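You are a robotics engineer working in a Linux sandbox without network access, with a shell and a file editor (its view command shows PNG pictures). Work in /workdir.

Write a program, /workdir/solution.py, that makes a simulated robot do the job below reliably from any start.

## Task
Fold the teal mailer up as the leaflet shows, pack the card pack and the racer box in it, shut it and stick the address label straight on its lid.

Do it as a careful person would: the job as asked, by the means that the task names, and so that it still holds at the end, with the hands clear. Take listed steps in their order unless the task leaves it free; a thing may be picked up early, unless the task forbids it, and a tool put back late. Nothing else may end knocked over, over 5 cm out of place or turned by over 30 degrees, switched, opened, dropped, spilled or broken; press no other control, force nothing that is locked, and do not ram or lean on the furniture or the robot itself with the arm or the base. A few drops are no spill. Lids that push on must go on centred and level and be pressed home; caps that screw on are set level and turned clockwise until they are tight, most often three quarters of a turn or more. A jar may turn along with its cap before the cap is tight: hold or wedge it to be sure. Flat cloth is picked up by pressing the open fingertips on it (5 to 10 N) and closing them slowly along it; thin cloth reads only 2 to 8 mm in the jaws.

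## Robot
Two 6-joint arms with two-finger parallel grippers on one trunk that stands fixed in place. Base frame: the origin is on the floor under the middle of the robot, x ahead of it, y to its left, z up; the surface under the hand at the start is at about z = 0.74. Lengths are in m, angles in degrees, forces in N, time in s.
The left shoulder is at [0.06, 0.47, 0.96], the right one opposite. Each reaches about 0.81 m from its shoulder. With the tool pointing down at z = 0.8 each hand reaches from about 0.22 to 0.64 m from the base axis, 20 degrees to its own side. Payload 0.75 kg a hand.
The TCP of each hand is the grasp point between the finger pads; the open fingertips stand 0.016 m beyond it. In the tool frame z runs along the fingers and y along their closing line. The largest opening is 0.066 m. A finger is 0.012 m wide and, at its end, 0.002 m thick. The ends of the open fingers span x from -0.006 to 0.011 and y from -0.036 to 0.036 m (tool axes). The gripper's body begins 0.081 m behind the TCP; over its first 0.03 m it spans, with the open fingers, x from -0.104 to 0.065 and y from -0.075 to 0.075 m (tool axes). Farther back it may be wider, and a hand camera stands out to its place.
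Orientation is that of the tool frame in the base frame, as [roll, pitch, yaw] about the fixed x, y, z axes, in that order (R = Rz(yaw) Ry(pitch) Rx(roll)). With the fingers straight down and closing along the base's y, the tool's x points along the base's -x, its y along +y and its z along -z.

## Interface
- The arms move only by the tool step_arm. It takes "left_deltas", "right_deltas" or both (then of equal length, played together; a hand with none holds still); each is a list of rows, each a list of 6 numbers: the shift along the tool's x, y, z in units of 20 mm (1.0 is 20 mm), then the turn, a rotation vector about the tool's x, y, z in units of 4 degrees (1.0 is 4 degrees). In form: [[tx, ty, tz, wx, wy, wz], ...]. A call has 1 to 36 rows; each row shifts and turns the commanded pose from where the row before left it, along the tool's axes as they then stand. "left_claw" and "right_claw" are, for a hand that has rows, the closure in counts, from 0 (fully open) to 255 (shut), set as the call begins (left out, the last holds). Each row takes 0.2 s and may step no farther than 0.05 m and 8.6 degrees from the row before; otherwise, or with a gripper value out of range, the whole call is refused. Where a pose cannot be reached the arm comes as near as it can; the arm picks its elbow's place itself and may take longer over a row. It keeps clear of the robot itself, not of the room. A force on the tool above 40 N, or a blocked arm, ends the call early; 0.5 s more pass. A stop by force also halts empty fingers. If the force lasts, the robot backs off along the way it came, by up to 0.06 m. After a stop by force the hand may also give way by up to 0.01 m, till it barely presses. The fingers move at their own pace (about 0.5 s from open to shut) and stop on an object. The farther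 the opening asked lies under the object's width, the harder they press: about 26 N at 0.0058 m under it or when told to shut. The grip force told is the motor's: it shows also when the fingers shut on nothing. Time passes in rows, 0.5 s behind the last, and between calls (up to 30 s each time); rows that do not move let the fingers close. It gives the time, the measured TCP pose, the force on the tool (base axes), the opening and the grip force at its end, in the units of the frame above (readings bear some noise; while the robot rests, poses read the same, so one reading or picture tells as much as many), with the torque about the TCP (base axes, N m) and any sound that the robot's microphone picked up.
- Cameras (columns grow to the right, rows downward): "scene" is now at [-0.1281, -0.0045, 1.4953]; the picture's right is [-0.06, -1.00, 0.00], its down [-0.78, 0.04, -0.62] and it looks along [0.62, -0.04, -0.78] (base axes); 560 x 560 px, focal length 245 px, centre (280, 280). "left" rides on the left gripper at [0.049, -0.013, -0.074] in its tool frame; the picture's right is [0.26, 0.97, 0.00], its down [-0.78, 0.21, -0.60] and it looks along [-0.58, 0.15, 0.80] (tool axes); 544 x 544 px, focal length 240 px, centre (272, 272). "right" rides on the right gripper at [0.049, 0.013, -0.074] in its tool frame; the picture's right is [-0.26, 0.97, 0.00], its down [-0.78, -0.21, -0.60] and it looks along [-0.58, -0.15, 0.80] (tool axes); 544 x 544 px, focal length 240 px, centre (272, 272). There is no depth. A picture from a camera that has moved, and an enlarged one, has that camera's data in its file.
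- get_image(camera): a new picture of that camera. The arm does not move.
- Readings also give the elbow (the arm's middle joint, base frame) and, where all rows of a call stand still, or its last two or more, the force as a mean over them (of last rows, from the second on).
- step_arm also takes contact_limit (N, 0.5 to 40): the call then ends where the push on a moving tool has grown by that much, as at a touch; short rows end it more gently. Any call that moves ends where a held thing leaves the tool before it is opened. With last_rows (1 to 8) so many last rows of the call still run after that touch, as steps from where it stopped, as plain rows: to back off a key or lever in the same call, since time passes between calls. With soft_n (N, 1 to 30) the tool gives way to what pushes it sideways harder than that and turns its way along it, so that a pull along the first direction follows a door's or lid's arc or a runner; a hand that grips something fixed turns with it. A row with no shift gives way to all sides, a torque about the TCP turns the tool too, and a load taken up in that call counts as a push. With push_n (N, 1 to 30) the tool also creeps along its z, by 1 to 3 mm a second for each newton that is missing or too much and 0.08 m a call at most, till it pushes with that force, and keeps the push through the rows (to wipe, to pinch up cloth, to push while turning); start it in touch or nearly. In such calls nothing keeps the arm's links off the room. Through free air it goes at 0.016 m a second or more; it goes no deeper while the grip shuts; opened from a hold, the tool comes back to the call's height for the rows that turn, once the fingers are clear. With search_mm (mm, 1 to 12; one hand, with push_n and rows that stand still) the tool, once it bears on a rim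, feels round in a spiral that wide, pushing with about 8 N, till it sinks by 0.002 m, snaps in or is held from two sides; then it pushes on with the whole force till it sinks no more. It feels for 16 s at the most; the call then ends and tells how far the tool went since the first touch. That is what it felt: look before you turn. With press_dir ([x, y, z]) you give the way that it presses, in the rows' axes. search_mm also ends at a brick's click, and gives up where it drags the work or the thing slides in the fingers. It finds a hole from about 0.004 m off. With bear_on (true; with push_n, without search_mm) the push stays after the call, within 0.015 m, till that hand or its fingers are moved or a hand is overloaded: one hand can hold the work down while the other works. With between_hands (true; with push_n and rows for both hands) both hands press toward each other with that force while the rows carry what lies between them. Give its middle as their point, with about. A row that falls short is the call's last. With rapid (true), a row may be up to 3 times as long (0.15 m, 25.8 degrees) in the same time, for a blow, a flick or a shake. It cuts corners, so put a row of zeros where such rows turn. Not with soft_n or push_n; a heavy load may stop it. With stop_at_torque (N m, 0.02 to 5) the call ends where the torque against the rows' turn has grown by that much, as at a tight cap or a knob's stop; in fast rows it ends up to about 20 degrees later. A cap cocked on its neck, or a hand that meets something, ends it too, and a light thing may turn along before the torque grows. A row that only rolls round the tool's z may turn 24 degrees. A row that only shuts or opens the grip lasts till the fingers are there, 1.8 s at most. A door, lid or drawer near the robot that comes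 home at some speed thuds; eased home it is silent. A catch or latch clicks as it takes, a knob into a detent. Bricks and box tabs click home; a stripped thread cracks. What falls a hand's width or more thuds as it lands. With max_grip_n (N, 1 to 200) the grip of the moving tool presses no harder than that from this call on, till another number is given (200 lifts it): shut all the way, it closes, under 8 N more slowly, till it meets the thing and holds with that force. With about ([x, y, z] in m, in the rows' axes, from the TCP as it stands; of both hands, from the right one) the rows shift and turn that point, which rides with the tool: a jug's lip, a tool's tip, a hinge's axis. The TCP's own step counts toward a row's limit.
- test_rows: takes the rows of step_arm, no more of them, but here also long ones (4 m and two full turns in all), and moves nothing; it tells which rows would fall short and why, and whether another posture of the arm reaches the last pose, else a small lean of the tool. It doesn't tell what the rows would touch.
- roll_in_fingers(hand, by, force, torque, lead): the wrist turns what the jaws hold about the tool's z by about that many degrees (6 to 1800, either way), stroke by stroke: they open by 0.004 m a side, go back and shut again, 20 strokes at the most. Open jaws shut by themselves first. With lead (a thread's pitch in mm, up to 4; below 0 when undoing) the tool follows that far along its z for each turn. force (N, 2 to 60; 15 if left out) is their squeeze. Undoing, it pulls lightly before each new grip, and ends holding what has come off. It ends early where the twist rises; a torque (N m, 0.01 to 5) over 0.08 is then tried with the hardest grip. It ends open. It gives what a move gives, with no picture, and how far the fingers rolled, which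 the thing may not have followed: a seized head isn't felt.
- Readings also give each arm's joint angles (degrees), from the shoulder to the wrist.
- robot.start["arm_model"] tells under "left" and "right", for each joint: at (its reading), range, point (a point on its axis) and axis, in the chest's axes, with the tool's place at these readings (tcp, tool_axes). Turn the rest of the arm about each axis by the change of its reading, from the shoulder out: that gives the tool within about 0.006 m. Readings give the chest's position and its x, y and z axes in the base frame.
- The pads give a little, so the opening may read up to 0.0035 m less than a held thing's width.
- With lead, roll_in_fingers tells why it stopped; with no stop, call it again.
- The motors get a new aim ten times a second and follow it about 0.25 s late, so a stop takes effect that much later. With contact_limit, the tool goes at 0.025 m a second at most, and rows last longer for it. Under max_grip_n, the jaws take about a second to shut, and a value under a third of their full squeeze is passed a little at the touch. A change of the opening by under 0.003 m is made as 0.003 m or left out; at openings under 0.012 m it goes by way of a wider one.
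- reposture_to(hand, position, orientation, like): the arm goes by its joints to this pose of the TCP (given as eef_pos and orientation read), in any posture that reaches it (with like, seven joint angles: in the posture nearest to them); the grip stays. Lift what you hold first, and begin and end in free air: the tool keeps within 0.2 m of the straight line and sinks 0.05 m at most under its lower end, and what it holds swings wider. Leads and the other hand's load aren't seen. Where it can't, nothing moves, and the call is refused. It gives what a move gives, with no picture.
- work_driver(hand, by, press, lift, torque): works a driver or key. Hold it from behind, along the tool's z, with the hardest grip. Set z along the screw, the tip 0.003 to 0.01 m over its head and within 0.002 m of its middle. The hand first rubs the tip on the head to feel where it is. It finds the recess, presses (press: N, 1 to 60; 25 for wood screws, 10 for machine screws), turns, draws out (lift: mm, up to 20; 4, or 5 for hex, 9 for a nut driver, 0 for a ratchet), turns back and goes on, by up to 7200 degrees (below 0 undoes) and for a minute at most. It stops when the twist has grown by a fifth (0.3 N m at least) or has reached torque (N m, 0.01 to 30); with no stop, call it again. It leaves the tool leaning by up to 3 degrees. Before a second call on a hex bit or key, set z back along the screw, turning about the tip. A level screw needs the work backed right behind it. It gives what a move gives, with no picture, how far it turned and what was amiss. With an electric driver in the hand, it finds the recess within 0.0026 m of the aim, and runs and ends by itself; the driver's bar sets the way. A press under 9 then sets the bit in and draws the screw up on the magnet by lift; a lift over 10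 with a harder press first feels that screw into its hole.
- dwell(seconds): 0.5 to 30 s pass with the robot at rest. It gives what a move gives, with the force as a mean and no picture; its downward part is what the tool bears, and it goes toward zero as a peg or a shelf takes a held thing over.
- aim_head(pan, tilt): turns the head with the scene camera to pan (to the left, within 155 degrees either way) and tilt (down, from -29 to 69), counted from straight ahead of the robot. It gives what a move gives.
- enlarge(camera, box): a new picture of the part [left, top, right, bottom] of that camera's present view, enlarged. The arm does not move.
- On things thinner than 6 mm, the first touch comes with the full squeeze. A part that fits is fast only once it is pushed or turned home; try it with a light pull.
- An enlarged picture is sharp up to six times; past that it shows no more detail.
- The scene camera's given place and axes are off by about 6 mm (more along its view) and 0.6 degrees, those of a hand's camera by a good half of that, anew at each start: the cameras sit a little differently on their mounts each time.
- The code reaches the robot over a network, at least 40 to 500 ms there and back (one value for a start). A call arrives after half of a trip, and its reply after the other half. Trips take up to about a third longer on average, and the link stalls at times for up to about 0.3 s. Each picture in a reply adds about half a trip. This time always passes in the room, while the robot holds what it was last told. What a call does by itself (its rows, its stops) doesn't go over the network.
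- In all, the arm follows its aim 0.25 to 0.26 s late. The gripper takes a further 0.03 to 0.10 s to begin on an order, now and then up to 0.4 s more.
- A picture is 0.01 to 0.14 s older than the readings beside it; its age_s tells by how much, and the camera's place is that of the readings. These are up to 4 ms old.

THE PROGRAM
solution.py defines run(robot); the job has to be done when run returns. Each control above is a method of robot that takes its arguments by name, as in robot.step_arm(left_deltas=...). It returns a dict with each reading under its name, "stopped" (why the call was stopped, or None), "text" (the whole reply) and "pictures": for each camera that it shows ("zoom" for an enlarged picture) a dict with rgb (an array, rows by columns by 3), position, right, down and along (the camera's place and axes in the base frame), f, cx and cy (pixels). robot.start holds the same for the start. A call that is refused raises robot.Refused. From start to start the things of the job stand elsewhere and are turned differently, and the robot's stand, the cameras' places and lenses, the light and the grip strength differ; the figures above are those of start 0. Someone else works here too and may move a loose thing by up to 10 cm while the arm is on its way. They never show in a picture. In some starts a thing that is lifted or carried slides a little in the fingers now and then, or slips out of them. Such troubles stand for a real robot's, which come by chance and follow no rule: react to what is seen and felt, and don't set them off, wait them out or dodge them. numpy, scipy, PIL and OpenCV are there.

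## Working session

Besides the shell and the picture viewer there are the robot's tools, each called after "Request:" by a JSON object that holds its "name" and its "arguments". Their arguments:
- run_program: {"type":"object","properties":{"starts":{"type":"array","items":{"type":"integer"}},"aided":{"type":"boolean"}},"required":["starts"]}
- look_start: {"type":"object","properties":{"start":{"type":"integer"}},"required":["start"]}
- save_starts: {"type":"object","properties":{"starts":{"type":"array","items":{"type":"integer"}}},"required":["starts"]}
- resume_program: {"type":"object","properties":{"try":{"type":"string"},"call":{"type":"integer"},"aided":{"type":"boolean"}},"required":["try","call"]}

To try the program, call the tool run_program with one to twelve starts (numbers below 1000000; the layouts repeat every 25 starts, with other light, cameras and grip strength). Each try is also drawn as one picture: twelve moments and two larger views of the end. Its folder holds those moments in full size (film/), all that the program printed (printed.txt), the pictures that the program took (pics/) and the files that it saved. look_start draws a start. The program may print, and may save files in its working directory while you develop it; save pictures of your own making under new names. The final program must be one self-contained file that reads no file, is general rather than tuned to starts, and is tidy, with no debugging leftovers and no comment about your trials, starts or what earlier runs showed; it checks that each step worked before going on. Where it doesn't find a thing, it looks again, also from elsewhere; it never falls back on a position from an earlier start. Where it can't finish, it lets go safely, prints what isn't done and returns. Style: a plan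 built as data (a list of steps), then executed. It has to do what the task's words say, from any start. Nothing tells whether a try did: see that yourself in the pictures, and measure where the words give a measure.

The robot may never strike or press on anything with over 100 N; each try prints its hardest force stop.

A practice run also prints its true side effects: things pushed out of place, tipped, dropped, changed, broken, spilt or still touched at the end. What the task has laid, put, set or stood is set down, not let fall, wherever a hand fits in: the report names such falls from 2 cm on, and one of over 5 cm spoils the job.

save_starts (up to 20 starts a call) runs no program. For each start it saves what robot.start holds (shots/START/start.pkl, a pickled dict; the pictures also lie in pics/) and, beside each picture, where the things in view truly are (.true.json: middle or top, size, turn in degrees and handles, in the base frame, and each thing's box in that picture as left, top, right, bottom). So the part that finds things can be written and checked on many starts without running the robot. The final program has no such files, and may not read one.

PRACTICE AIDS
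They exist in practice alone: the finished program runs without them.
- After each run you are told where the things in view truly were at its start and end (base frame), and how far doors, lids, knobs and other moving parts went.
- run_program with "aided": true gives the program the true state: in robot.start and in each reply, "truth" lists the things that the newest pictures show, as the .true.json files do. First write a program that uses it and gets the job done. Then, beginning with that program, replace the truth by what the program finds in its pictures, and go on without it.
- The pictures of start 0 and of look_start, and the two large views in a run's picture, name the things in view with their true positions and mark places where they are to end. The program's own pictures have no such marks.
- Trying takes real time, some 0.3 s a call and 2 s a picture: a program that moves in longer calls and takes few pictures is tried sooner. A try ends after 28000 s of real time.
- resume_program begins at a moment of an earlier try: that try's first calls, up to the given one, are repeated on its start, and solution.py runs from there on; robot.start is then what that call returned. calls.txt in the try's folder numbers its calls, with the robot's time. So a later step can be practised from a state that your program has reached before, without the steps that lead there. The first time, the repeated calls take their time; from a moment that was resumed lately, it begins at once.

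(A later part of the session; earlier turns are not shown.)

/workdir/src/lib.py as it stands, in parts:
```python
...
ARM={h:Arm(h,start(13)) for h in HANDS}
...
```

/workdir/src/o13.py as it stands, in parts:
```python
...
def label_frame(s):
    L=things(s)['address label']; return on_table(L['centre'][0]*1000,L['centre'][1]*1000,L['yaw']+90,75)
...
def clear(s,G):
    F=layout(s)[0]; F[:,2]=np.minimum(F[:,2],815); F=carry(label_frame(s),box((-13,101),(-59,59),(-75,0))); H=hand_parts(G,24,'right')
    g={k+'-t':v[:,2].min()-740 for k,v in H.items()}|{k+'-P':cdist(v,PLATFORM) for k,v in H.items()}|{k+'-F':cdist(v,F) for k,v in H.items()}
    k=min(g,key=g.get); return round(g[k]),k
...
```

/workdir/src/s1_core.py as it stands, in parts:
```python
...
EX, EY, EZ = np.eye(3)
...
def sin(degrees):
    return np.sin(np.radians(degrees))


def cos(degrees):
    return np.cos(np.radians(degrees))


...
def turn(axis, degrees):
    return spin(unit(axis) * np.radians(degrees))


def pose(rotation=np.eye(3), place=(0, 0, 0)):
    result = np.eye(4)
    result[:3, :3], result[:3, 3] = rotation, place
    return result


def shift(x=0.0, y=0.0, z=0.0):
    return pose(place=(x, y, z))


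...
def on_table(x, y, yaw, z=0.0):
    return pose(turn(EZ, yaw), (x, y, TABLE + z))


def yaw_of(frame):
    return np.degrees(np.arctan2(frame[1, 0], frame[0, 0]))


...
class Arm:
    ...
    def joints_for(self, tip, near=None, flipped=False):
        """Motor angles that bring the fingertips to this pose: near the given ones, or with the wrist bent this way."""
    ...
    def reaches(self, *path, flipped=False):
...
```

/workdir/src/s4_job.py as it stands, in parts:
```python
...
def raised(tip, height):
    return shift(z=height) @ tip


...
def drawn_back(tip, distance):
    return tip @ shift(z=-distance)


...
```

```bash
cd /workdir/src; for f in d0_dev.py mk.py dry.py lg.sh xr.py x7.py x9.py x11.py x13.py x1.py o13.py; do echo "#### $f"; cat $f; done
```

```text
#### d0_dev.py


# ---- dev layer
import pickle, os, time
np.set_printoptions(precision=2, suppress=True, linewidth=220)
LOG = open('log.txt', 'w') if not os.environ.get('OFFLINE') else None
def note(*a): print(*a, file=LOG, flush=True)
class Spy:
    def __init__(s, robot, n=0):
        s._r = robot; s.start = robot.start; s.Refused = robot.Refused; s.n = n; s.truth = {}; s.now = {}; s.eat(robot.start); s.last = robot.start
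    def eat(s, r):
        if r.get('truth'):
            s.now = {x['name'].replace('teal mailer ', '').replace('lid wing', 'wing'): x for x in r['truth']}; s.truth.update(s.now)
    def __getattr__(s, k):
        f = getattr(s._r, k)
        def g(**a):
            s.n += 1; r = f(**a); s.eat(r); s.last = r if 'clock' in r and 'left_eef_pos' in r else s.last
            if r.get('stopped'): note('STOP', s.n, r['stopped'][:150])
            for kk, v in r.items():
                if not ('times; it has' in kk or kk.startswith(('left_', 'right_', 'chest', 'head', 'left joints', 'right joints', 'stopped')) or kk in ('text', 'clock', 'truth', 'pictures', 'arm_model', 'stops so far', 'taken')): note('NOTE', s.n, kk, ':', v)
            return r
        return g
    def angles(s):
        return ' '.join(f"{''.join(w[0] for w in k.split())}={x['now']:.0f}" for k, x in s.now.items() if 'now' in x and abs(x['now']) > 1.5)
    def mailer(s):
        m = s.truth['teal mailer']
        return Mailer(m['centre'][0] * 1000, m['centre'][1] * 1000, m['yaw'] + 90, {k: x['now'] for k, x in s.truth.items() if k in PANELS and 'now' in x})
def snap(rig, name, X=None, size=420, cam='scene'):
    if cam == 'scene':
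        if not hasattr(rig, 'scene0'): rig.scene0 = rig.picture('scene')
        p = rig.scene0; c = p.pixels(X); h = size / 2 * p.focal / carry(inv(p.camera), X)[2]; c = np.clip(c, h, 560 - h)
        d = rig.call('enlarge', camera='scene', box=[int(v) for v in (c[0] - h, c[1] - h, c[0] + h, c[1] + h)])['pictures']['zoom']
    else: d = rig.call('get_image', camera=cam)['pictures'][cam]
    cv2.imwrite(name + '.png', d['rgb'][:, :, ::-1])
def save(job, name):
    r = job.rig.robot; job.rig.robot = None; s0 = job.rig.__dict__.pop('scene0', None)
    def plain(o):
        if isinstance(o, (Arm, Rig, Mailer, Job)): return ('@', type(o).__name__, plain(o.__dict__))
        if isinstance(o, dict): return {k: plain(v) for k, v in o.items()}
        return o
    pickle.dump((plain(job), r.n, r.truth), open(f'ck_{name}.pkl', 'wb')); job.rig.robot = r
    if s0: job.rig.scene0 = s0
    note('== checkpoint', name, 'call', r.n, 't', r.last.get('clock'))
def restore(blob, robot):
    def full(o):
        if isinstance(o, tuple) and len(o) == 3 and isinstance(o[0], str) and o[0] == '@':
            x = object.__new__(globals()[o[1]]); x.__dict__.update(full(o[2])); return x
        if isinstance(o, dict): return {k: full(v) for k, v in o.items()}
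        return o
    j, n, truth = pickle.loads(blob); job = full(j)
    if robot is not None:
        job.rig.robot = Spy(robot, n); job.rig.robot.truth = truth | job.rig.robot.truth
    return job
def guarded(f):
    def run(robot):
        try: f(restore(CK, robot) if CK else Job(Spy(robot)))
        except Exception:
            import traceback; note("\n".join(l[:170] for l in traceback.format_exc().splitlines() if "^^" not in l and "~~" not in l)[-600:])
    return run
def rel(job,h,panel,outward):
    R=job.rig.robot; a=job.rig.arm[h]; m=R.mailer(); t=a.tip; t=t@shift(0,np.sign(t[:3,1]@outward)*a.width/2,0)
    return f"{R.angles()} at {(m.place).round()} tip {carry(inv(m.frames()[list(PANELS).index(panel)]),t[:3,3]).round(1)} F {a.force.round()} w {a.width:.1f}"
SAID=[0]; SNAP=[True]
def _say(job,h='right',panel='floor',outward=EZ):
    n=f's{SAID[0]:02d}'; SAID[0]+=1
    if SNAP[0]: snap(job.rig,n,carry(job.mailer.frame,(0,0,60)))
    note(n,rel(job,h,panel,outward))
Job.say=_say
LOOKS=[0]
def _look(job,*a,**k):
    rig=job.rig; R=rig.robot; seen={}; data={}
    if not hasattr(rig,'scene0'): rig.scene0=rig.picture('scene')
    p=rig.scene0
    def zoom(X,size):
        c=p.pixels(X); h=size/2*p.focal/carry(inv(p.camera),X)[2]
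        d=rig.call('enlarge',camera='scene',box=[int(v) for v in (c[0]-h,c[1]-h,c[0]+h,c[1]+h)])['pictures']['zoom']; seen.update(R.now); return d
    data['scene']=zoom(carry(job.mailer.frame,(20,0,60)),520)
    for h in HANDS:
        data[h]=rig.call('get_image',camera=h)['pictures'][h]; seen.update(R.now); a=rig.arm[h]; data[h]['camera']=a.true_tool(a.q)@a.mount
    for n in PANELS:
        if n!='floor' and n not in seen and (abs(R.mailer().angles[n])>3 or 'wall' in n and 'left' not in n and 'right' not in n):
            zoom(R.mailer().spot(n,np.r_[PANELS[n].corners.mean(0),0]),110)
    before=job.mailer; job.mailer=R.mailer()
    for n in ('card pack','racer box'):
        if n not in seen: zoom(vec(*R.truth[n]['centre'])*1000,200)
    job.things=true_things(R.truth)
    pickle.dump(dict(pics=data,place=job.mailer.place,angles=job.mailer.angles,seen=list(seen),truth=R.truth,tips={h:(a.tip,a.width) for h,a in rig.arm.items()}),open(f'look{LOOKS[0]:02d}.pkl','wb')); LOOKS[0]+=1
    note('look',job.mailer.place.round(),' '.join(f"{''.join(w[0] for w in k.split())}={v:.0f}{'' if k in seen else '?'}" for k,v in job.mailer.angles.items() if abs(v)>1.5), rig.heard,*[(n[0],carry(inv(job.mailer.frame),f[:3,3]).round(1),round(wrap(yaw_of(f)-job.mailer.place[2],180))) for n,(f,z) in job.things.items() if f[2,3]<TABLE+7]); rig.heard=''
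Job.look=_look

def true_things(t):
    out={}
    for n,extra,size in (('card pack',90,(90,56,18)),('racer box',0,(95,40,22))):
        x=t[n]; out[n]=(on_table(x['centre'][0]*1000,x['centre'][1]*1000,x['yaw']+extra,x['foot_top_z'][0]*1000-TABLE),size)
    return out
#### mk.py
#!/usr/bin/env python3
# mk.py exp.py [run ckname]  -> solution.py
import sys,glob,base64,pickle,py_compile,os
os.chdir('/workdir/src')
s=''.join(open(f).read() for f in sorted(glob.glob('s[0-9]*.py')))+open('d0_dev.py').read()
if len(sys.argv)>2:
    d=sorted(glob.glob(f'/workdir/runs/{sys.argv[2]}*'))[0]; b=open(f'{d}/ck_{sys.argv[3]}.pkl','rb').read()
    s+=f"import base64\nCK=base64.b64decode({base64.b64encode(b)!r})\nCKNAME={sys.argv[3]!r}\n"; print('resume',os.path.basename(d),'call',pickle.loads(b)[1])
else: s+="CK=None\n"
open('/workdir/solution.py','w').write(s+open(sys.argv[1]).read()); py_compile.compile('/workdir/solution.py',doraise=True); print('built')
#### dry.py
from lib import *
import sys
exec(open(sys.argv[1]).read())
j=dry(eval(sys.argv[2]),6); j.rig.skip=sys.argv[3].split(',') if len(sys.argv)>3 else ()
j.things=true_things(things(13))
def expect(a,ck=None,place=None): j.mailer=Mailer(*(j.mailer.place if place is None else place),j.mailer.angles|a); print('--',ck)
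steps(j,expect)
#### lg.sh
#!/bin/bash
d=$(ls -dt /workdir/runs/*/ | head -1); cat $d/log.txt | sed -E 's/ (l|r)(fe|be|ow)=(89|90)\??//g; s/ (fw|bw)=(88|89|90)\??//g; s/ (l|r)wt=9[1-4]\??//g; s/ (l|r)iw=8[5-8]\??//g; s/\.([] ])/\1/g; s/ +/ /g; s/array//g' | cut -c1-${1:-200}
#### xr.py
@guarded
def run(job):
    def expect(a,ck=None,place=None):
        job.look()
        if ck: save(job,ck)
    steps(job,expect)
#### x7.py
def steps(job,expect):
    SNAP[0]=False
    crease_wall(job,'back',158,10); expect({'back wall':92,'left back ear':0},'b2')
    job.drag(Mailer(*WORKPLACE)); expect({},'d3',WORKPLACE)
    raise_handle(job,'front'); expect({'left front ear':55},'h2')
    crease_wall(job,'front',158,10); expect({'front wall':92,'left front ear':0},'f2')
    SNAP[0]=True
    fold_ears(job,'left',{'front':153,'back':153}); expect({'left front ear':88,'left back ear':88},'e1')
    lift_side(job,'left'); 
    if job.rig.robot: save(job,'up')
    roll_side(job,'left'); expect({'left outer wall':90,'left wall top':90,'left inner wall':90},'s1'); job.say()
#### x9.py
def lgrip(f,side,beta,psi,phi,cam):
    return f@shift(-30,side*14,0)@pose(turn(EX,side*phi)@turn(EY,psi)@turn(EZ,side*(90+beta))@np.column_stack([cam*EY,-cam*EZ,-EX]))
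def probe(job):
    rig=job.rig; L=rig.robot.truth['address label']; c=vec(*L['centre'])*1000; f=on_table(c[0],c[1],L['yaw']+90,75)
    def tell(n):
        snap(rig,n,rig.arm['right'].tip[:3,3]+(30,0,0),220); snap(rig,n+'r',cam='right'); a=rig.arm['right']
        note(n,{k:v for k,v in rig.robot.truth['address label'].items() if k not in('name','box')},a.tip[:3,3].round(),a.force,a.width)
    G=lgrip(f,-1,10,0,28,-1)
    rig.anchor('right',raised(drawn_back(G,70),40),True)
    rig.move({'right':drawn_back(G,35)},width={'right':26},free=True); rig.settle('right'); tell('t0')
    rig.move({'right':G},stride=6,free=True); tell('t1')
    rig.move({'right':raised(G,8)},width={'right':0},rest=5); tell('t2')
    rig.move({'right':raised(G,25)},stride=4); tell('t3')
    rig.move({'right':raised(G,50)},stride=4); tell('t4')
    rig.move({'right':raised(G,110)},stride=8); tell('t5')
def steps(job,expect):
    expect({})
    hold_box(job,'left'); t=astride(job,'right',36,0,32); job.rig.travel({'right':drawn_back(t,90)},{'right':40}); job.rig.move({'right':t},stride=12,free=True)
    squeeze_side(job,'right'); let_go(job,'left')
    seat_side(job,'right'); expect({},'p2')
    SNAP[0]=False
    hold_box(job,'left',vec(370,20,0)); let_go(job,'left'); expect({},'m')
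    pack(job,'card pack',-24); expect({},'i1')
    pack(job,'racer box',34); expect({},'i2')
    SNAP[0]=True
    crease_tuck(job,140,3); expect({'tuck flap':78},'t')
    crease_wing(job,'left',158); expect({},'w1')
    crease_wing(job,'right',158); expect({},'w2')
    shut_lid(job); expect({'lid':90,'tuck flap':90},'shut'); job.say()
    if job.rig.robot: probe(job)
#### x11.py
def steps(job,expect):
    SNAP[0]=True
    shut_lid(job); expect({'lid':90,'tuck flap':90},'shut'); job.rig.call('dwell',seconds=30); job.say()
#### x13.py
def lgrip(f,side,beta,psi,phi,cam,x=-32):
    return f@shift(x,side*14,0)@pose(turn(EX,side*phi)@turn(EY,psi)@turn(EZ,side*(90+beta))@np.column_stack([cam*EY,-cam*EZ,-EX]))
@guarded
def run(job):
    rig=job.rig; L=rig.robot.truth['address label']; c=vec(*L['centre'])*1000; f=on_table(c[0],c[1],L['yaw']+90,75)
    def tell(n):
        snap(rig,n,rig.arm['right'].tip[:3,3]+(30,-10,0),200); snap(rig,n+'r',cam='right'); a=rig.arm['right']
        note(n,{k:v for k,v in rig.robot.truth['address label'].items() if k not in('name','box')},a.tip[:3,3].round(),a.force,a.width)
    G=raised(lgrip(f,1,12,18,26,1),2)
    fl=not rig.arm['right'].reaches(drawn_back(G,70),G,raised(G,110)); note('flipped',fl)
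    rig.anchor('right',raised(drawn_back(G,70),50),fl)
    rig.move({'right':drawn_back(G,35)},width={'right':26},free=True); rig.settle('right'); tell('t0')
    rig.move({'right':G},stride=6,free=True); tell('t1')
    rig.move({'right':raised(G,6)},width={'right':0},rest=5); tell('t2')
    save(job,'pinch')
    rig.move({'right':raised(G,25)},stride=4); tell('t3')
    rig.move({'right':raised(G,50)},stride=4); tell('t4')
    rig.move({'right':raised(G,110)},stride=8); tell('t5')
    save(job,'up')
#### x1.py
def run(robot):
    job=Job(Spy(robot)); rig=job.rig; R=rig.robot
    for h in HANDS: rig.anchor(h,park_pose(h))
    m=R.mailer()
    for h in HANDS:
        calibrate_arm(rig,h,m)
        rig.travel({h:park_pose(h)}); note(h,(rig.arm[h].tip-park_pose(h))[:3,3])
    job.mailer=m; save(job,'cal')
    for x in (290,330,290):
        job.drag(Mailer(x,0,0)); note(R.mailer().place,rig.arm['right'].force); job.mailer=R.mailer()
    rig.travel({'right':park_pose('right')}); save(job,'drag')
    back_wall(job)
#### o13.py
from lib import *
import sys
def label_frame(s):
    L=things(s)['address label']; return on_table(L['centre'][0]*1000,L['centre'][1]*1000,L['yaw']+90,75)
def lgrip(f,side,beta,psi,phi,cam):
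    # side +1: hand on the label's left; beta diagonal toward the free end; psi bend up of the end; phi twist
    return f@shift(-30,side*14,0)@pose(turn(EX,side*phi)@turn(EY,psi)@turn(EZ,side*(90+beta))@np.column_stack([cam*EY,-cam*EZ,-EX]))
def clear(s,G):
    F=layout(s)[0]; F[:,2]=np.minimum(F[:,2],815); F=carry(label_frame(s),box((-13,101),(-59,59),(-75,0))); H=hand_parts(G,24,'right')
    g={k+'-t':v[:,2].min()-740 for k,v in H.items()}|{k+'-P':cdist(v,PLATFORM) for k,v in H.items()}|{k+'-F':cdist(v,F) for k,v in H.items()}
    k=min(g,key=g.get); return round(g[k]),k
if __name__=='__main__':
  for beta,psi,phi in eval(sys.argv[1]):
    res=[]
    for s in range(25):
        b=(-99,'')
        for side in (1,-1):
            for cam in (1,-1):
                G=lgrip(label_frame(s),side,beta,psi,phi,cam)
                for fl in (False,True):
                    if ARM['right'].reaches(drawn_back(G,50),G,raised(G,60),flipped=fl):
                        c=clear(s,G); b=max(b,(c[0],f"{'L' if side>0 else 'R'}{'+' if cam>0 else '-'}{'f' if fl else ''}"))
        res.append(f'{b[0]}{b[1]}' if b[0]>-99 else 'X')
    print(beta,psi,phi,*res)
```

```bash
cd /workdir/src; cat lib.py; cat mont.py; ls /workdir /workdir/runs | head -120
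```

```text
import os,glob; os.environ['OFFLINE']='1'
for f in sorted(glob.glob('/workdir/src/s[0-9]*.py'))+['/workdir/src/d0_dev.py']: exec(compile(open(f).read(),f,'exec'))
def start(s): return pickle.load(open(f'/workdir/shots/{s}/start.pkl','rb'))
import json
def things(s,cam='scene'): return {x['name']:x for x in json.load(open(f'/workdir/shots/{s}/pics/000_{cam}.true.json'))['things']}
def true_mailer(s):
    t=things(s)['teal mailer']; return Mailer(t['centre'][0]*1000,t['centre'][1]*1000,t['yaw']+90)
from scipy.optimize import nnls
def box(x,y,z): return np.array([[a,b,c] for a in x for b in y for c in z],float)
def mailer_parts(m): return {n:carry(f,[[x,y,z] for x,y in p.corners for z in (0,3)]) for f,(n,p) in zip(m.frames(),PANELS.items())}
def hand_parts(G,w,h):
    f=np.vstack([box((-a,a),(i,o),(z,)) for z,a,i,o in ((0,5.5,0,2.5),(-57,24,4,25),(-70,28,5,26),(-97,21,7,26))])+[0,w/2,0]; s=-13 if h=='left' else 13
    P={'f+':f,'f-':f*[1,-1,1],'rail':box((-22,22),(-75,75),(-97,-122)),'cube':box((22,62),(s-13,s+13),(-88,-112)),'d405':box((-115,-40),(-22,22),(-113,-160)),
       'motor':box((-40,15),(-20,20),(-122,-155)),'wrist':box((-28,28),(-28,28),(-155,-235))}
    return {k:carry(G,v) for k,v in P.items()}
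def cdist(a,b):
    ca,cb=a.mean(0),b.mean(0); lo=norm(ca-cb)-norm(a-ca,axis=1).max()-norm(b-cb,axis=1).max()
    if lo>50: return lo
    Mx=np.zeros((5,len(a)+len(b))); Mx[:3]=np.vstack([a-ca,ca-b]).T/1000; Mx[3,:len(a)]=30; Mx[4,len(a):]=30
    return nnls(Mx,[0,0,0,30,30],maxiter=2000)[1]*1000
PLATFORM=box((-300,178),(-700,700),(770,833))
ARM={h:Arm(h,start(13)) for h in HANDS}
def short(n): return ''.join(x[0] for x in n.split()) if ' ' in n else n
def gaps(m,hands,extra={},thr=12,ik=True):
    Pm=mailer_parts(m); H={h:hand_parts(G,w,h) for h,(G,w) in hands.items()}; out={}
    for h,(G,w) in hands.items():
        if ik:
            a=ARM[h]
            try:
                q=a.joints_for(G); mg=np.degrees(np.minimum(q-a.limits[:,0],a.limits[:,1]-q))
                if mg.min()<6: out[f'{h[0]} IK{mg.argmin()}']=mg.min()
                fr=np.eye(4); pt=[]
                for ax,p,an in zip(a.axes,a.points,q-a.zero):
                    pt.append(carry(fr,p)); fr=fr@about(p,ax,np.degrees(an))
                H[h]['arm']=np.vstack([box(*[(-25,25)]*3)+pt[4],box(*[(-30,30)]*3)+pt[2]])
            except Setback: out[h[0]+' IK']=-1
        for k,v in H[h].items():
            if k[0]!='f': out[f'{h[0]}.{k}-table']=v[:,2].min()-740
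            for n,p in {**Pm,'platform':PLATFORM,**extra}.items(): out[f"{h[0]}.{k}-{short(n)}"]=cdist(v,p)
    if len(H)==2:
        for k,v in H['left'].items():
            for n,p in H['right'].items(): out[f'l.{k}-r.{n}']=cdist(v,p)
    return {k:round(v) for k,v in out.items() if v<thr or 'IK' in k}
def draw(m,hands,name='/workdir/v/b.png',extra={},size=420,span=520):
    """three orthographic views"""
    from scipy.spatial import ConvexHull
    parts=[(v,(160,150,20)) for v in mailer_parts(m).values()]+[(v,(0,120,230)) for v in extra.values()]
    for h,(G,w) in hands.items(): parts+=[(v,(60,60,200) if h=='left' else (60,60,60)) for v in hand_parts(G,w,h).values()]
    ims=[]; c=carry(m.frame,(20,0,0))
    for A_ in (np.array([[0,-1,0],[-1,0,0]]),np.array([[0,-1,0],[0,0,-1]]),np.array([[1,0,0],[0,0,-1]])):
        im=np.full((size,size,3),255,np.uint8); o=c+(0,0,span*.35*(A_[1,2]!=0))
        for v,col in parts:
            p=((v-o)@A_.T*size/span+size/2); cv2.polylines(im,[cv2.convexHull((p*16).astype(np.int32))],True,col,1,cv2.LINE_AA,4)
        ims.append(im)
    im=np.hstack(ims)
    if name: cv2.imwrite(name,im)
    return im
def optimise(f,x0,sig,n=600,seed=0):
    """maximise f by a small evolution strategy"""
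    rg=np.random.default_rng(seed); x=np.array(x0,float); sig=np.array(sig,float); best=(f(x),x.copy()); s=sig.copy()
    for g in range(n//20):
        X=x+s*rg.standard_normal((20,len(x))); v=np.array([f(a) for a in X]); i=np.argsort(-v)[:5]
        if v[i[0]]>best[0]: best=(v[i[0]],X[i[0]].copy())
        s=0.7*s+0.3*np.sqrt(((X[i]-x)**2).mean(0)); x=X[i].mean(0)
    return best
class DryRig(Rig):
    """kinematic stand-in that reports reach and clearance"""
    def __init__(s,job,thr=6):
        s.job=job; s.arm={h:Arm(h,start(13)) for h in HANDS}; s.thr=thr; s.heard=''; s.n=0; s.extra={}; s.skip=(); s.frames=[]; s.robot=None
        for h in HANDS: s.anchor(h,park_pose(h))
    def anchor(s,h,tip,flipped=False):
        a=s.arm[h]; a.q=a.joints_for(tip,flipped=flipped); a.goal=tip; a.synced=True
    def settle(s,*a,**k): pass
    def grip(s,h,w,**k): s.arm[h].width=w
    def move(s,goals,stride=25.0,width=None,force=None,free=False,rest=1,**o):
        goals={h:g if isinstance(g,list) else [g] for h,g in goals.items()}
        ways=s.in_step({h:s.arm[h].goal for h in goals},goals,20,8); out={}
        for h,w in (width or {}).items(): s.arm[h].width=w
        for i in range(1,len(next(iter(ways.values())))):
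            for h in ways:
                a=s.arm[h]; q=a.joints_for(ways[h][i],a.q); j=np.degrees(np.abs(q-a.q).max()); a.q=q; a.goal=ways[h][i]
                mg=np.degrees(np.minimum(q-a.limits[:,0],a.limits[:,1]-q))
                if mg.min()<8: out[f'{h[0]}.IK{mg.argmin()}']=min(out.get(f'{h[0]}.IK{mg.argmin()}',99),round(mg.min()))
                if j>25: out[f'{h[0]}.jump']=round(j)
            for k,v in gaps(s.job.mailer,{h:(a.goal,a.width) for h,a in s.arm.items()},s.extra,30,False).items():
                two='-r.' in k
                if (v<s.thr or two and v<25) and not any(k[2]=='f' and k.endswith('-'+x) for x in s.skip): out[k]=min(out.get(k,99),v)
        s.n+=1; s.frames.append((s.job.mailer,{h:(a.goal,a.width) for h,a in s.arm.items()}))
        if out: print(s.n,' '.join(f'{k}={v}' for k,v in out.items()))
def dry(m,thr=6):
    j=object.__new__(Job); j.mailer=m; j.rig=DryRig(j,thr); j.look=lambda *a,**k:None; j.say=lambda *a,**k:None; return j
def worst(m,hands,skip=(),extra={}):
    g=gaps(m,hands,extra,thr=60)
    g={k:(-50 if v<0 else v*2) if 'IK' in k else v-20*('-r.' in k) for k,v in g.items() if not any(k[2]=='f' and k.endswith('-'+x) for x in skip)}
    k=min(g,key=g.get) if g else None
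    return (g[k],k) if g else (60,None)
DryRig.call=lambda *a,**k:None
def judge(states,skip=(),extra={},show=False):
    """worst clearance over successive states, with joint continuity"""
    q={}; out=[]
    for m,H in states:
        g=gaps(m,H,extra,thr=60,ik=False)
        g={k:v-15*('-r.' in k) for k,v in g.items() if not any(k[2]=='f' and k.endswith('-'+x) for x in skip)}
        for h,(G,w) in H.items():
            a=ARM[h]
            try:
                q[h]=a.joints_for(G,q.get(h)); mg=np.degrees(np.minimum(q[h]-a.limits[:,0],a.limits[:,1]-q[h])); g[f'{h[0]}.IK{mg.argmin()}']=round(mg.min()); g[h[0]+'.sing']=round(abs(np.degrees(q[h][4])))
                a.joints_for(shift(12,-12*SIDE[h],0)@G,q[h])
            except Setback: g[h[0]+'.IK']=-40
        k=min(g,key=g.get); out.append((g[k],k))
    if show: print(out)
    v=np.array([v for v,k in out]); return v.min()+0.02*np.minimum(v,25).sum()
def best(f,x0s,sig,skip,n=240,cost=lambda x:0,extra={}):
    for x0 in x0s:
        b=optimise(lambda x:judge(f(x),skip,extra)-cost(x),x0,sig,n); print(np.round(b[1]),end=' '); judge(f(b[1]),skip,extra,True)
class IKRig(DryRig):
    """reach only: worst joint margin, least wrist bend, worst jump"""
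    def move(s,goals,stride=25.0,width=None,force=None,free=False,rest=1,**o):
        goals={h:g if isinstance(g,list) else [g] for h,g in goals.items()}
        ways=s.in_step({h:s.arm[h].goal for h in goals},goals,40,12)
        for h in ways:
            a=s.arm[h]
            for t in ways[h][1:]:
                q=a.joints_for(t,a.q); a.q=q; a.goal=t
                mg=np.degrees(np.minimum(q-a.limits[:,0],a.limits[:,1]-q))
                if mg.min()<s.mg[0]: s.mg=(mg.min(),h[0]+str(mg.argmin()))
                if t[2,3]<TABLE+150: s.sing=min(s.sing,abs(np.degrees(q[4])))
def reach(f,m):
    j=dry(m); j.rig.__class__=IKRig; j.rig.mg=(99,''); j.rig.sing=99
    try: f(j)
    except Setback as e: return 'X'+str(e)[4]+str(e).split('reach')[-1].replace(' ','').replace('.',' ')
    return f'{j.rig.mg[0]:.0f}{j.rig.mg[1]}/{j.rig.sing:.0f}'
def layout(s):
    t=things(s); l=t['address label']; y=l['yaw']; c=vec(*l['centre'][:2])*1000+42*vec(cos(y+90),sin(y+90))
    F=carry(on_table(*c,y),box((-60,60),(-59,59),(0,77)))
    a,b=(vec(*t[k]['centre'][:2])*1000 for k in ('card pack','racer box')); yb=t['card pack']['yaw']-3
    B=carry(on_table(*(a+b)/2,yb),box((-65,65),(-135,135),(0,9)))
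    I=[carry(on_table(*a,t['card pack']['yaw']),box((-28,28),(-45,45),(9,27))),carry(on_table(*b,t['racer box']['yaw']),box((-47,47),(-20,20),(9,31)))]
    return F,B,I
TRAY={'back wall':89,'front wall':90}|{f'{h} {p}':90 for h in HANDS for p in ('front ear','back ear','outer wall','wall top','inner wall')}
def qs(h,G,near=None):
    try: return np.degrees(ARM[h].joints_for(G,near)).round().astype(int)
    except Setback: return 'X'
import sys,cv2,numpy as np,glob,os
# mont.py run cols size names...
run=sorted(glob.glob('/workdir/runs/*'),key=os.path.getmtime)[-1] if sys.argv[1]=='-' else glob.glob(f'/workdir/runs/{sys.argv[1]}_*')[0]
cols,size=int(sys.argv[2]),int(sys.argv[3])
fs=[f for n in sys.argv[4:] for f in sorted(glob.glob(f'{run}/{n}.png')+glob.glob(f'{run}/{n}.jpg'))]
ims=[]
for f in fs:
    im=cv2.imread(f); im=cv2.resize(im,(size,size),interpolation=cv2.INTER_AREA if size<im.shape[0] else cv2.INTER_CUBIC)
    cv2.putText(im,os.path.basename(f)[:-4],(3,14),0,0.5,(0,255,255),1); ims.append(im)
while len(ims)%cols: ims.append(np.zeros_like(ims[0]))
cv2.imwrite('/workdir/v/a.png',np.vstack([np.hstack(ims[i:i+cols]) for i in range(0,len(ims),cols)])); print(run,len(fs))
/workdir:
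__pycache__
dev
pics
runs
shots
solution.py
src
start0
tmp1.py
tmp2.py
v

/workdir/runs:
003_start5
004_start13
005_start13
006_start13
007_start13
008_start13
009_start13
009_start9
010_start13
011_start13
012_start13
013_start13
014_start13
015_start13
016_start13
017_start13
018_start13
019_start13
020_start13
021_start13
021_start2
022_start13
023_start13
024_start13
024_start2
025_start13
026_start13
027_start13
028_start13
029_start13
030_start13
031_start13
032_start13
033_start13
034_start13
035_start13
036_start13
037_start13
038_start13
039_start13
040_start13
041_start13
042_start13
043_start13
044_start13
045_start13
046_start13
047_start13
048_start13
049_start13
050_start13
051_start13
052_start13
053_start13
054_start13
055_start13
056_start13
057_start13
058_start13
059_start13
060_start13
061_start13
062_start13
063_start13
064_start13
065_start13
066_start13
067_start13
068_start13
069_start13
070_start13
071_start13
072_start13
073_start13
```

```bash
cd /workdir/src; sed -n 196,215p s4_job.py; cat /workdir/runs/073_start13/log.txt | cut -c1-400; ls /workdir/runs/073_start13; tail -5 /workdir/runs/073_start13/calls.txt
```

```text
    rig.move({'left': [grip(after, 50), raised(grip(after, 100), 60)]})
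    job.park('left')


def box_grip(mailer, hand, packed=False):
    """Pose of a hand that pinches the front wall: or a side wall of the packed box, clear of the lid's flaps."""
    side = SIDE[hand]
    if packed:
        return mailer.frame @ pose(attitude(-29, 0, 0), (-22, 89.8 * side, 50))
    return mailer.frame @ pose(attitude(0, 22 * side, -90 * side), (-56.5, 48 * side, 39))


def hold_box(job, hand, place=None, packed=False):
    """Pinch the front wall, slide the box to this place, and press it on the table."""
    rig, tip = job.rig, box_grip(job.mailer, hand, packed)
    rig.travel({hand: drawn_back(tip, 90)}, {hand: 40})
    rig.move({hand: tip}, stride=15, free=True)
    rig.settle(hand)
    rig.grip(hand, 0)
    if place is not None:
flipped False
t0 {'centre': [0.278, -0.348, 0.815], 'size': [0.059, 0.083, 0.0], 'yaw': -99.0, 'tilt': 0, 'foot_top_z': [0.814, 0.816]} [ 247. -299.  834.] [0.9 2.6 4.1] 25.8
t1 {'centre': [0.278, -0.348, 0.815], 'size': [0.059, 0.083, 0.0], 'yaw': -99.0, 'tilt': 0, 'foot_top_z': [0.814, 0.816]} [ 249. -327.  817.] [ 3.2  7.6 -4.3] 25.8
t2 {'centre': [0.279, -0.35, 0.824], 'size': [0.059, 0.083, 0.0], 'yaw': -98.0, 'tilt': 1, 'foot_top_z': [0.815, 0.832]} [ 250. -329.  824.] [ 4.42  6.61 -4.41] 0.0
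== checkpoint pinch call 793 t 1401.0
t3 {'centre': [0.275, -0.351, 0.833], 'size': [0.059, 0.083, 0.0], 'yaw': -103.0, 'tilt': 19, 'foot_top_z': [0.815, 0.85]} [ 248. -329.  842.] [ 3.4  6.1 -7.3] 0.0
t4 {'centre': [0.273, -0.346, 0.846], 'size': [0.059, 0.083, 0.0], 'yaw': -109.0, 'tilt': 38, 'foot_top_z': [0.817, 0.875]} [ 248. -330.  866.] [ 3.2  3.7 -6.2] 0.0
t5 {'centre': [0.273, -0.347, 0.905], 'size': [0.059, 0.083, 0.0], 'yaw': -108.0, 'tilt': 37, 'foot_top_z': [0.876, 0.934]} [ 248. -331.  926.] [-0.1  0.1 -8.1] 0.0
== checkpoint up call 802 t 1409.7
calls.txt
ck_pinch.pkl
ck_up.pkl
film
film.png
log.txt
pics
printed.txt
solution.py
t0.png
t0r.png
t1.png
t1r.png
t2.png
t2r.png
t3.png
t3r.png
t4.png
t4r.png
t5.png
t5r.png
798 1406.8 s enlarge
799 1407.1 s get_image
800 1409.7 s step_arm
801 1410.0 s enlarge
802 1410.3 s get_image
```

```bash
cd /workdir/src; python3 mont.py 073 4 380 t0 t2 t4 t5 t0r t2r t4r t5r
```

```text
/workdir/runs/073_start13 8
```

View /workdir/v/a.png

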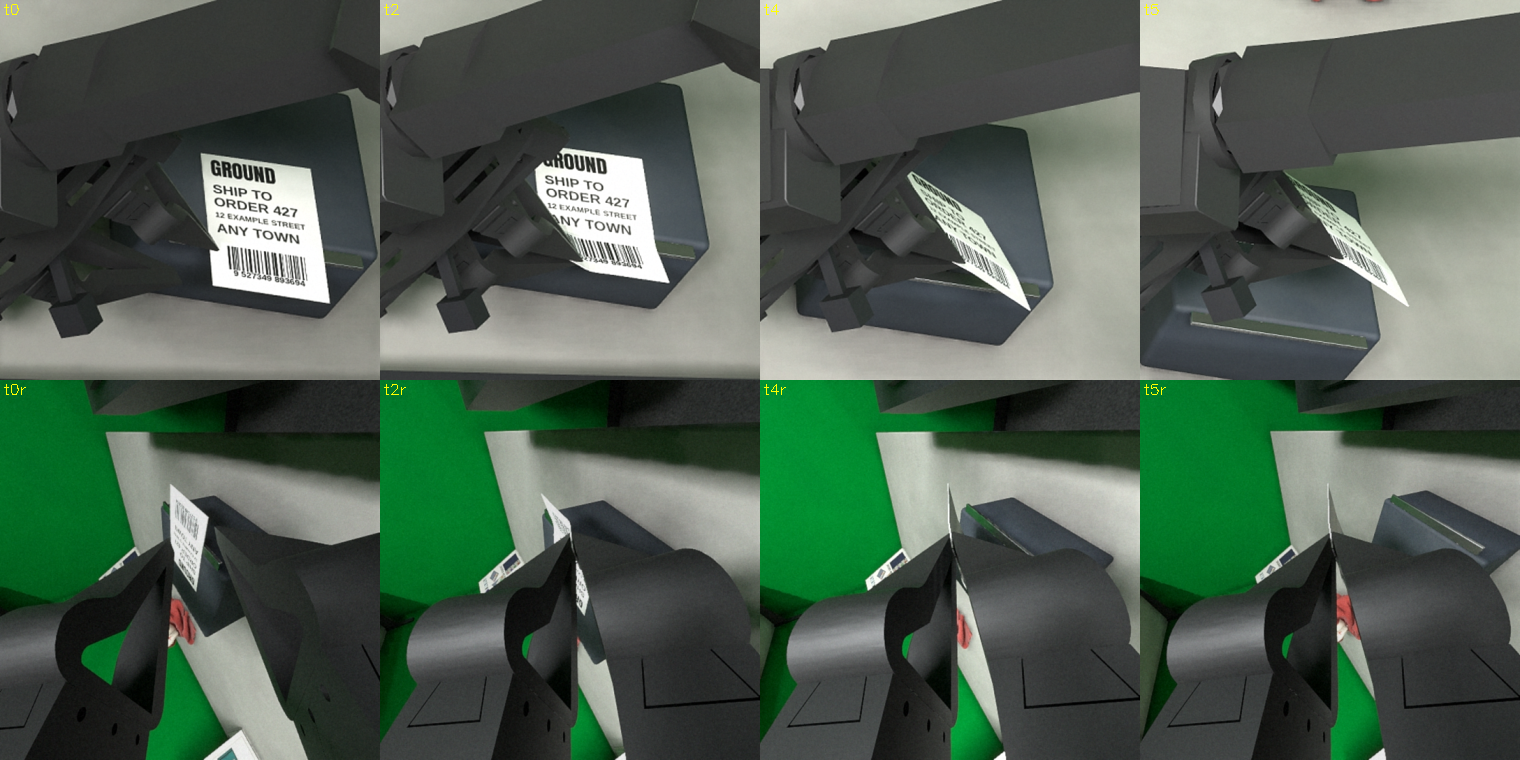

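```bash
cd /workdir/src; cat > o17.py <<'E'
from lib import *
from o13 import label_frame, clear
def lgrip(f,side,beta,psi,phi,cam,x=-32):
    return f@shift(x,side*14,0)@pose(turn(EX,side*phi)@turn(EY,psi)@turn(EZ,side*(90+beta))@np.column_stack([cam*EY,-cam*EZ,-EX]))
A=ARM['right']
# placing reach
for side in (1,-1):
  for beta in (12,35,60):
    for cam in (1,-1):
      row=[]
      for x,y,yaw in ((392,20,0),(392,-60,0),(392,-140,0),(392,-60,30),(330,-60,30),(392,-60,60)):
        f=on_table(x,y,yaw,68); r=''
        G=lgrip(f,side,beta,25*sin(beta),25*cos(beta),cam)
        for fl in (False,True): r+='.f'[fl] if A.reaches(raised(G,60),G,drawn_back(G,40),flipped=fl) else 'X'
        row.append(r)
      print(side,beta,cam,row)
for s in range(25):
    f=label_frame(s); print(s,f[:2,3].round(),round(yaw_of(f)),end=' | ')
E
python3 o17.py
```

```text
1 12 1 ['XX', 'XX', 'XX', 'XX', '.X', '.f']
1 12 -1 ['XX', 'XX', 'XX', 'XX', '.X', '.f']
1 35 1 ['XX', 'XX', '.X', '.f', '.f', '.f']
1 35 -1 ['XX', 'XX', '.X', '.f', '.f', '.f']
1 60 1 ['XX', '.f', '.f', '.f', '.f', '.f']
1 60 -1 ['XX', '.f', '.f', '.f', '.f', '.f']
-1 12 1 ['.f', '.f', '.f', '.f', '.f', '.f']
-1 12 -1 ['.f', '.f', '.f', '.f', '.f', '.f']
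-1 35 1 ['.f', 'Xf', '.f', '.f', '.f', '.f']
-1 35 -1 ['.f', 'Xf', '.f', '.f', '.f', '.f']
-1 60 1 ['.f', '.f', '.f', '.f', 'Xf', '.f']
-1 60 -1 ['.f', '.f', '.f', '.f', 'Xf', '.f']
0 [ 338. -431.] 10 | 1 [ 320. -432.] -18 | 2 [ 252. -374.] 4 | 3 [ 267. -351.] -10 | 4 [ 254. -364.] 6 | 5 [ 227. -384.] -23 | 6 [ 307. -506.] -2 | 7 [ 321. -366.] 32 | 8 [ 227. -453.] -2 | 9 [ 364. -408.] -28 | 10 [ 358. -452.] 8 | 11 [ 327. -333.] -30 | 12 [ 230. -413.] -23 | 13 [ 278. -348.] -9 | 14 [ 251. -418.] 2 | 15 [ 246. -421.] 7 | 16 [ 277. -432.] 27 | 17 [ 268. -334.] -1 | 18 [ 298. -421.] 3 | 19 [ 321. -386.] -15 | 20 [ 258. -311.] -34 | 21 [ 360. -429.] -38 | 22 [ 373. -387.] 22 | 23 [ 325. -341.] -30 | 24 [ 284. -423.] 30 | 
```

```bash
cd /workdir/src; cat > o18.py <<'E'
from lib import *
from o13 import label_frame, clear
import itertools,sys
def lgrip(f,side,beta,psi,phi,cam,x=-32):
    return f@shift(x,side*14,0)@pose(turn(EX,side*phi)@turn(EY,psi)@turn(EZ,side*(90+beta))@np.column_stack([cam*EY,-cam*EZ,-EX]))
A=ARM['right']
def ok(G,fl):
    try:
        q=None; mg=99
        for t in (drawn_back(G,50),G,raised(G,60)):
            q=A.joints_for(t,q,fl); mg=min(mg,np.degrees(np.minimum(q-A.limits[:,0],A.limits[:,1]-q)).min(),abs(np.degrees(q[4])))
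        return mg
    except Setback: return -1
side=int(sys.argv[1])
for beta,psi,phi in eval(sys.argv[2]):
    res=[]
    for s in range(25):
        b=(-99,'')
        for cam in (1,-1):
            G=lgrip(label_frame(s),side,beta,psi,phi,cam)
            for fl in (False,True):
                m=ok(G,fl)
                if m>3:
                    c=clear(s,G); b=max(b,(min(c[0],40),m,f"{'+' if cam>0 else '-'}{'f' if fl else ''}"))
        res.append(f'{b[0]}{b[2]}' if b[0]>-99 else 'X')
    print(side,beta,psi,phi,':',*res,flush=True)
E
(python3 o18.py -1 "[(0,0,28),(12,18,26),(12,25,40),(30,30,35),(0,20,45),(-15,10,35)]" > /tmp/a.txt & python3 o18.py 1 "[(12,18,26),(12,25,40),(30,35,35),(0,20,45),(45,45,30)]" > /tmp/b.txt; wait); cat /tmp/a.txt /tmp/b.txt
```

```text
-1 0 0 28 : 1+ 1- 1- 1- 1- 0- 1+ 1+ 0- 1- 1+ 1-f 0- 1- 1- 1- 1+ 1- 1- 1- X 1- 1+ 1-f 1+
-1 12 18 26 : 14+ 3- 0- 0- 0- X 14- 14+ 0- 14- 14+ X 0- 0- 0- 0- 14- 0- 14- 10- X 14-f 14+ 0-f 14-
-1 12 25 40 : 12- 9- 0- 0-f 0- X 12- 12- 0- 12- 12- 4-f X 0-f 0- 0- 12- 0- 12- 12-f X 12-f 12- 2-f 12-
-1 30 30 35 : 12- 0- 0- X 0-f X 0- 12- 0- 12-f 12- 0+f X X 0- 0- 12- X 0- 0- 0+ 12-f 12- 0+f 12-
-1 0 20 45 : 12- 12- 8- 3- 12- 0- 12- 12- 0- 12- 12- 12- 0- 7- 6- 8- 12- 11- 12- 12- X 12- 12- 12- 12-
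-1 -15 10 35 : 0+ 0- 0- 0- 0- 0- 0- 0+ 0- 0- 0+ 0- 0- 0- 0- 0- 0- 0- 0- 0- 0- 0- 0+ 0- 0-
1 12 18 26 : 14+ 14- 0+ 14- 0+ 3+ 14+ 0+ 0+ 14- 14+ 14- 6+ 14- 0+ 0+ 0+ 0- 13+ 14- 14- 14- 14+ 14- 0+
1 12 25 40 : 12+ 12+ 0+ 9+ 0+ 1+ 12+ 0+ 0+ 12- 12+ 12- 4+ 12+ 0+ 0+ 0+ 0+ 12+ 12+ 12- 12- 12+ 12- 0+
1 30 35 35 : 11+ 11+ 0+ 2+ 0+ 0+ 6+ 0+ 0+ 11+ 11+ 11- 0+ 3+ 0+ 0+ 0+ 0+ 3+ 11+ 11- 11+ 11+ 11- 0+
1 0 20 45 : 12+ 12+ 3+ 12+ 2+ 12+ 12+ 11+ 0+ 12- 12+ 12- 12+ 12+ 3+ 0+ 0+ 12+ 12+ 12- 12- 12- 12+ 12- 0+
1 45 45 30 : 10+ 10+ 0+ 3+ 0+ 0+ 10+ 10+ 0+ 10+ 10+ 10+ 0+ 9+ 0+ 0+ X 1+ 10+ 10+ 10- 10+ 10+ 10+ 7+
```

```bash
cd /workdir/src; (python3 o18.py -1 "[(0,15,55),(-8,20,55),(0,12,62),(-15,25,55),(-10,20,65),(-20,25,65)]" > /tmp/a.txt & python3 o18.py 1 "[(0,15,55),(-8,20,55),(-8,25,45),(-15,25,55),(-10,20,65)]" > /tmp/b.txt; wait); cat /tmp/a.txt /tmp/b.txt; cat /workdir/runs/072_start13/log.txt | cut -c1-250; tail -22 /workdir/runs/072_start13/solution.py | cut -c1-200
```

```text
-1 0 15 55 : 12- 12- 12- 12- 12- 0- 12- 12- 0- 12- 12- 12- 0- 12- 12- 12- 12- 12- 12- 12- 1- 12- 12- 12- 12-
-1 -8 20 55 : 11- 11- 11- 11- 11- 0- 11- 11- 0- 11- 11- 11- 0- 11- 11- 11- 11- 11- 11- 11- 4- 11- 11- 11- 11-
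-1 0 12 62 : 12- 12- 12- 12- 12- 0- 12- 12- 0- 12- 12- 12- 0- 12- 12- 12- 12- 12- 12- 12- 5- 12- 12- 12- 12-
-1 -15 25 55 : 8- 8- 8- 8- 8- 0- 8- 8- 0- 8- 8- 8- 0- 8- 8- 8- 8- 8- 8- 8- 4- 8- 8- 8- 8-
-1 -10 20 65 : 10- 10- 10- 10- 10- 0- 10- 10- 0- 10- 10- 10- 0- 10- 10- 10- 10- 10- 10- 10- 10- 10- 10- 10- 10-
-1 -20 25 65 : 8- 8- 8- 8- 8- 0- 8- 8- 1- 8- 8- 8- 0- 8- 8- 8- 8- 8- 8- 8- 8- 8- 8- 8- 8-
1 0 15 55 : 12+ 12+ 11+ 12+ 10+ 12+ 12+ 12+ 0+ 12- 12+ 12- 12+ 12+ 11+ 3+ 12+ 12+ 12+ 12+ 12- 12- 12+ 12- 12+
1 -8 20 55 : 11+ 11+ 11+ 11+ 11+ 11+ 11+ 11+ 0+ 11- 11+ 11- 11+ 11+ 11+ 7+ 11+ 11+ 11+ 11+ 11+ 11- 11+ 11- 11+
1 -8 25 45 : 8+ 8+ 3+ 8+ 2+ 8+ 8+ 8+ 0+ 8- 8+ 8- 8+ 8- 5+ 0+ 0+ 8+ 8+ 8- 8- 8- 8+ 8- 0+
1 -15 25 55 : 8+ 8+ 8+ 8+ 8+ 8+ 8+ 8+ 0+ 8- 8+ 8- 8+ 8+ 8+ 8+ 8+ 8+ 8+ 8+ 8+ 8- 8+ 8- 8+
1 -10 20 65 : 10+ 10+ 10+ 10+ 10+ 10+ 10+ 10+ 1+ 10+ 10+ 10- 10+ 10+ 10+ 10+ 10+ 10+ 10+ 10+ 10+ 10+ 10+ 10- 10+
{'name': 'address label', 'centre': [0.278, -0.348, 0.815], 'size': [0.059, 0.083, 0.0], 'yaw': -99.0, 'tilt': 0, 'foot_top_z': [0.814, 0.816]}
{'name': 'label feeder', 'centre': [0.319, -0.355, 0.777], 'size': [0.12, 0.118, 0.075], 'yaw': -99.0, 'tilt': 0, 'foot_top_z': [0.74, 0.815]}
1 the right hand cannot reach [ 236. -291.  830.]
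park [ 371.5 -297.9  969.5]
    out={}
    for n,extra,size in (('card pack',90,(90,56,18)),('racer box',0,(95,40,22))):
        x=t[n]; out[n]=(on_table(x['centre'][0]*1000,x['centre'][1]*1000,x['yaw']+extra,x['foot_top_z'][0]*1000-TABLE),size)
    return out
import base64
CK=base64.b64decode(b'gASVLyoAAAAAAACMAUCUjANKb2KUfZQojANyaWeUaACMA1JpZ5R9lCiMBXJvYm90lE6MA2FybZR9lCiMBGxlZnSUaACMA0FybZR9lCiMBG5hbWWUaAmMBHplcm+UjBZudW1weS5fY29yZS5tdWx0aWFycmF5lIwMX3JlY29uc3RydWN0lJ
CKNAME='shut'
@guarded
def run(job):
    rig=job.rig; L=rig.robot.truth['address label']; c=vec(*L['centre'])*1000; f=on_table(c[0],c[1],L['yaw']+90,75)
    note(L); note(rig.robot.truth.get('label feeder'))
    snap(rig,'a0',c+(30,0,-20),240)
    a=rig.arm['right']
    for i,(lx,ly,cam,p) in enumerate(((0,-10,180,(0,30,70)),(-10,35,90,(-50,50,15)),(0,55,90,(-35,75,5)))):
        G=pose(f[:3,:3]@attitude(lx,ly,cam),carry(f,p))
        try:
            rig.travel({'right':G},{'right':OPEN}); snap(rig,f'b{i}',cam='right')
            d=rig.call('enlarge',camera='right',box=[150,150,400,400])['pictures']['zoom']; cv2.imwrite(f'c{i}.png',d['rgb'][:,:,::-1])
        except Setback as e: note(i,e)
    job.park('right')
    # guard map
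    note('park',a.told[:3,3])
```

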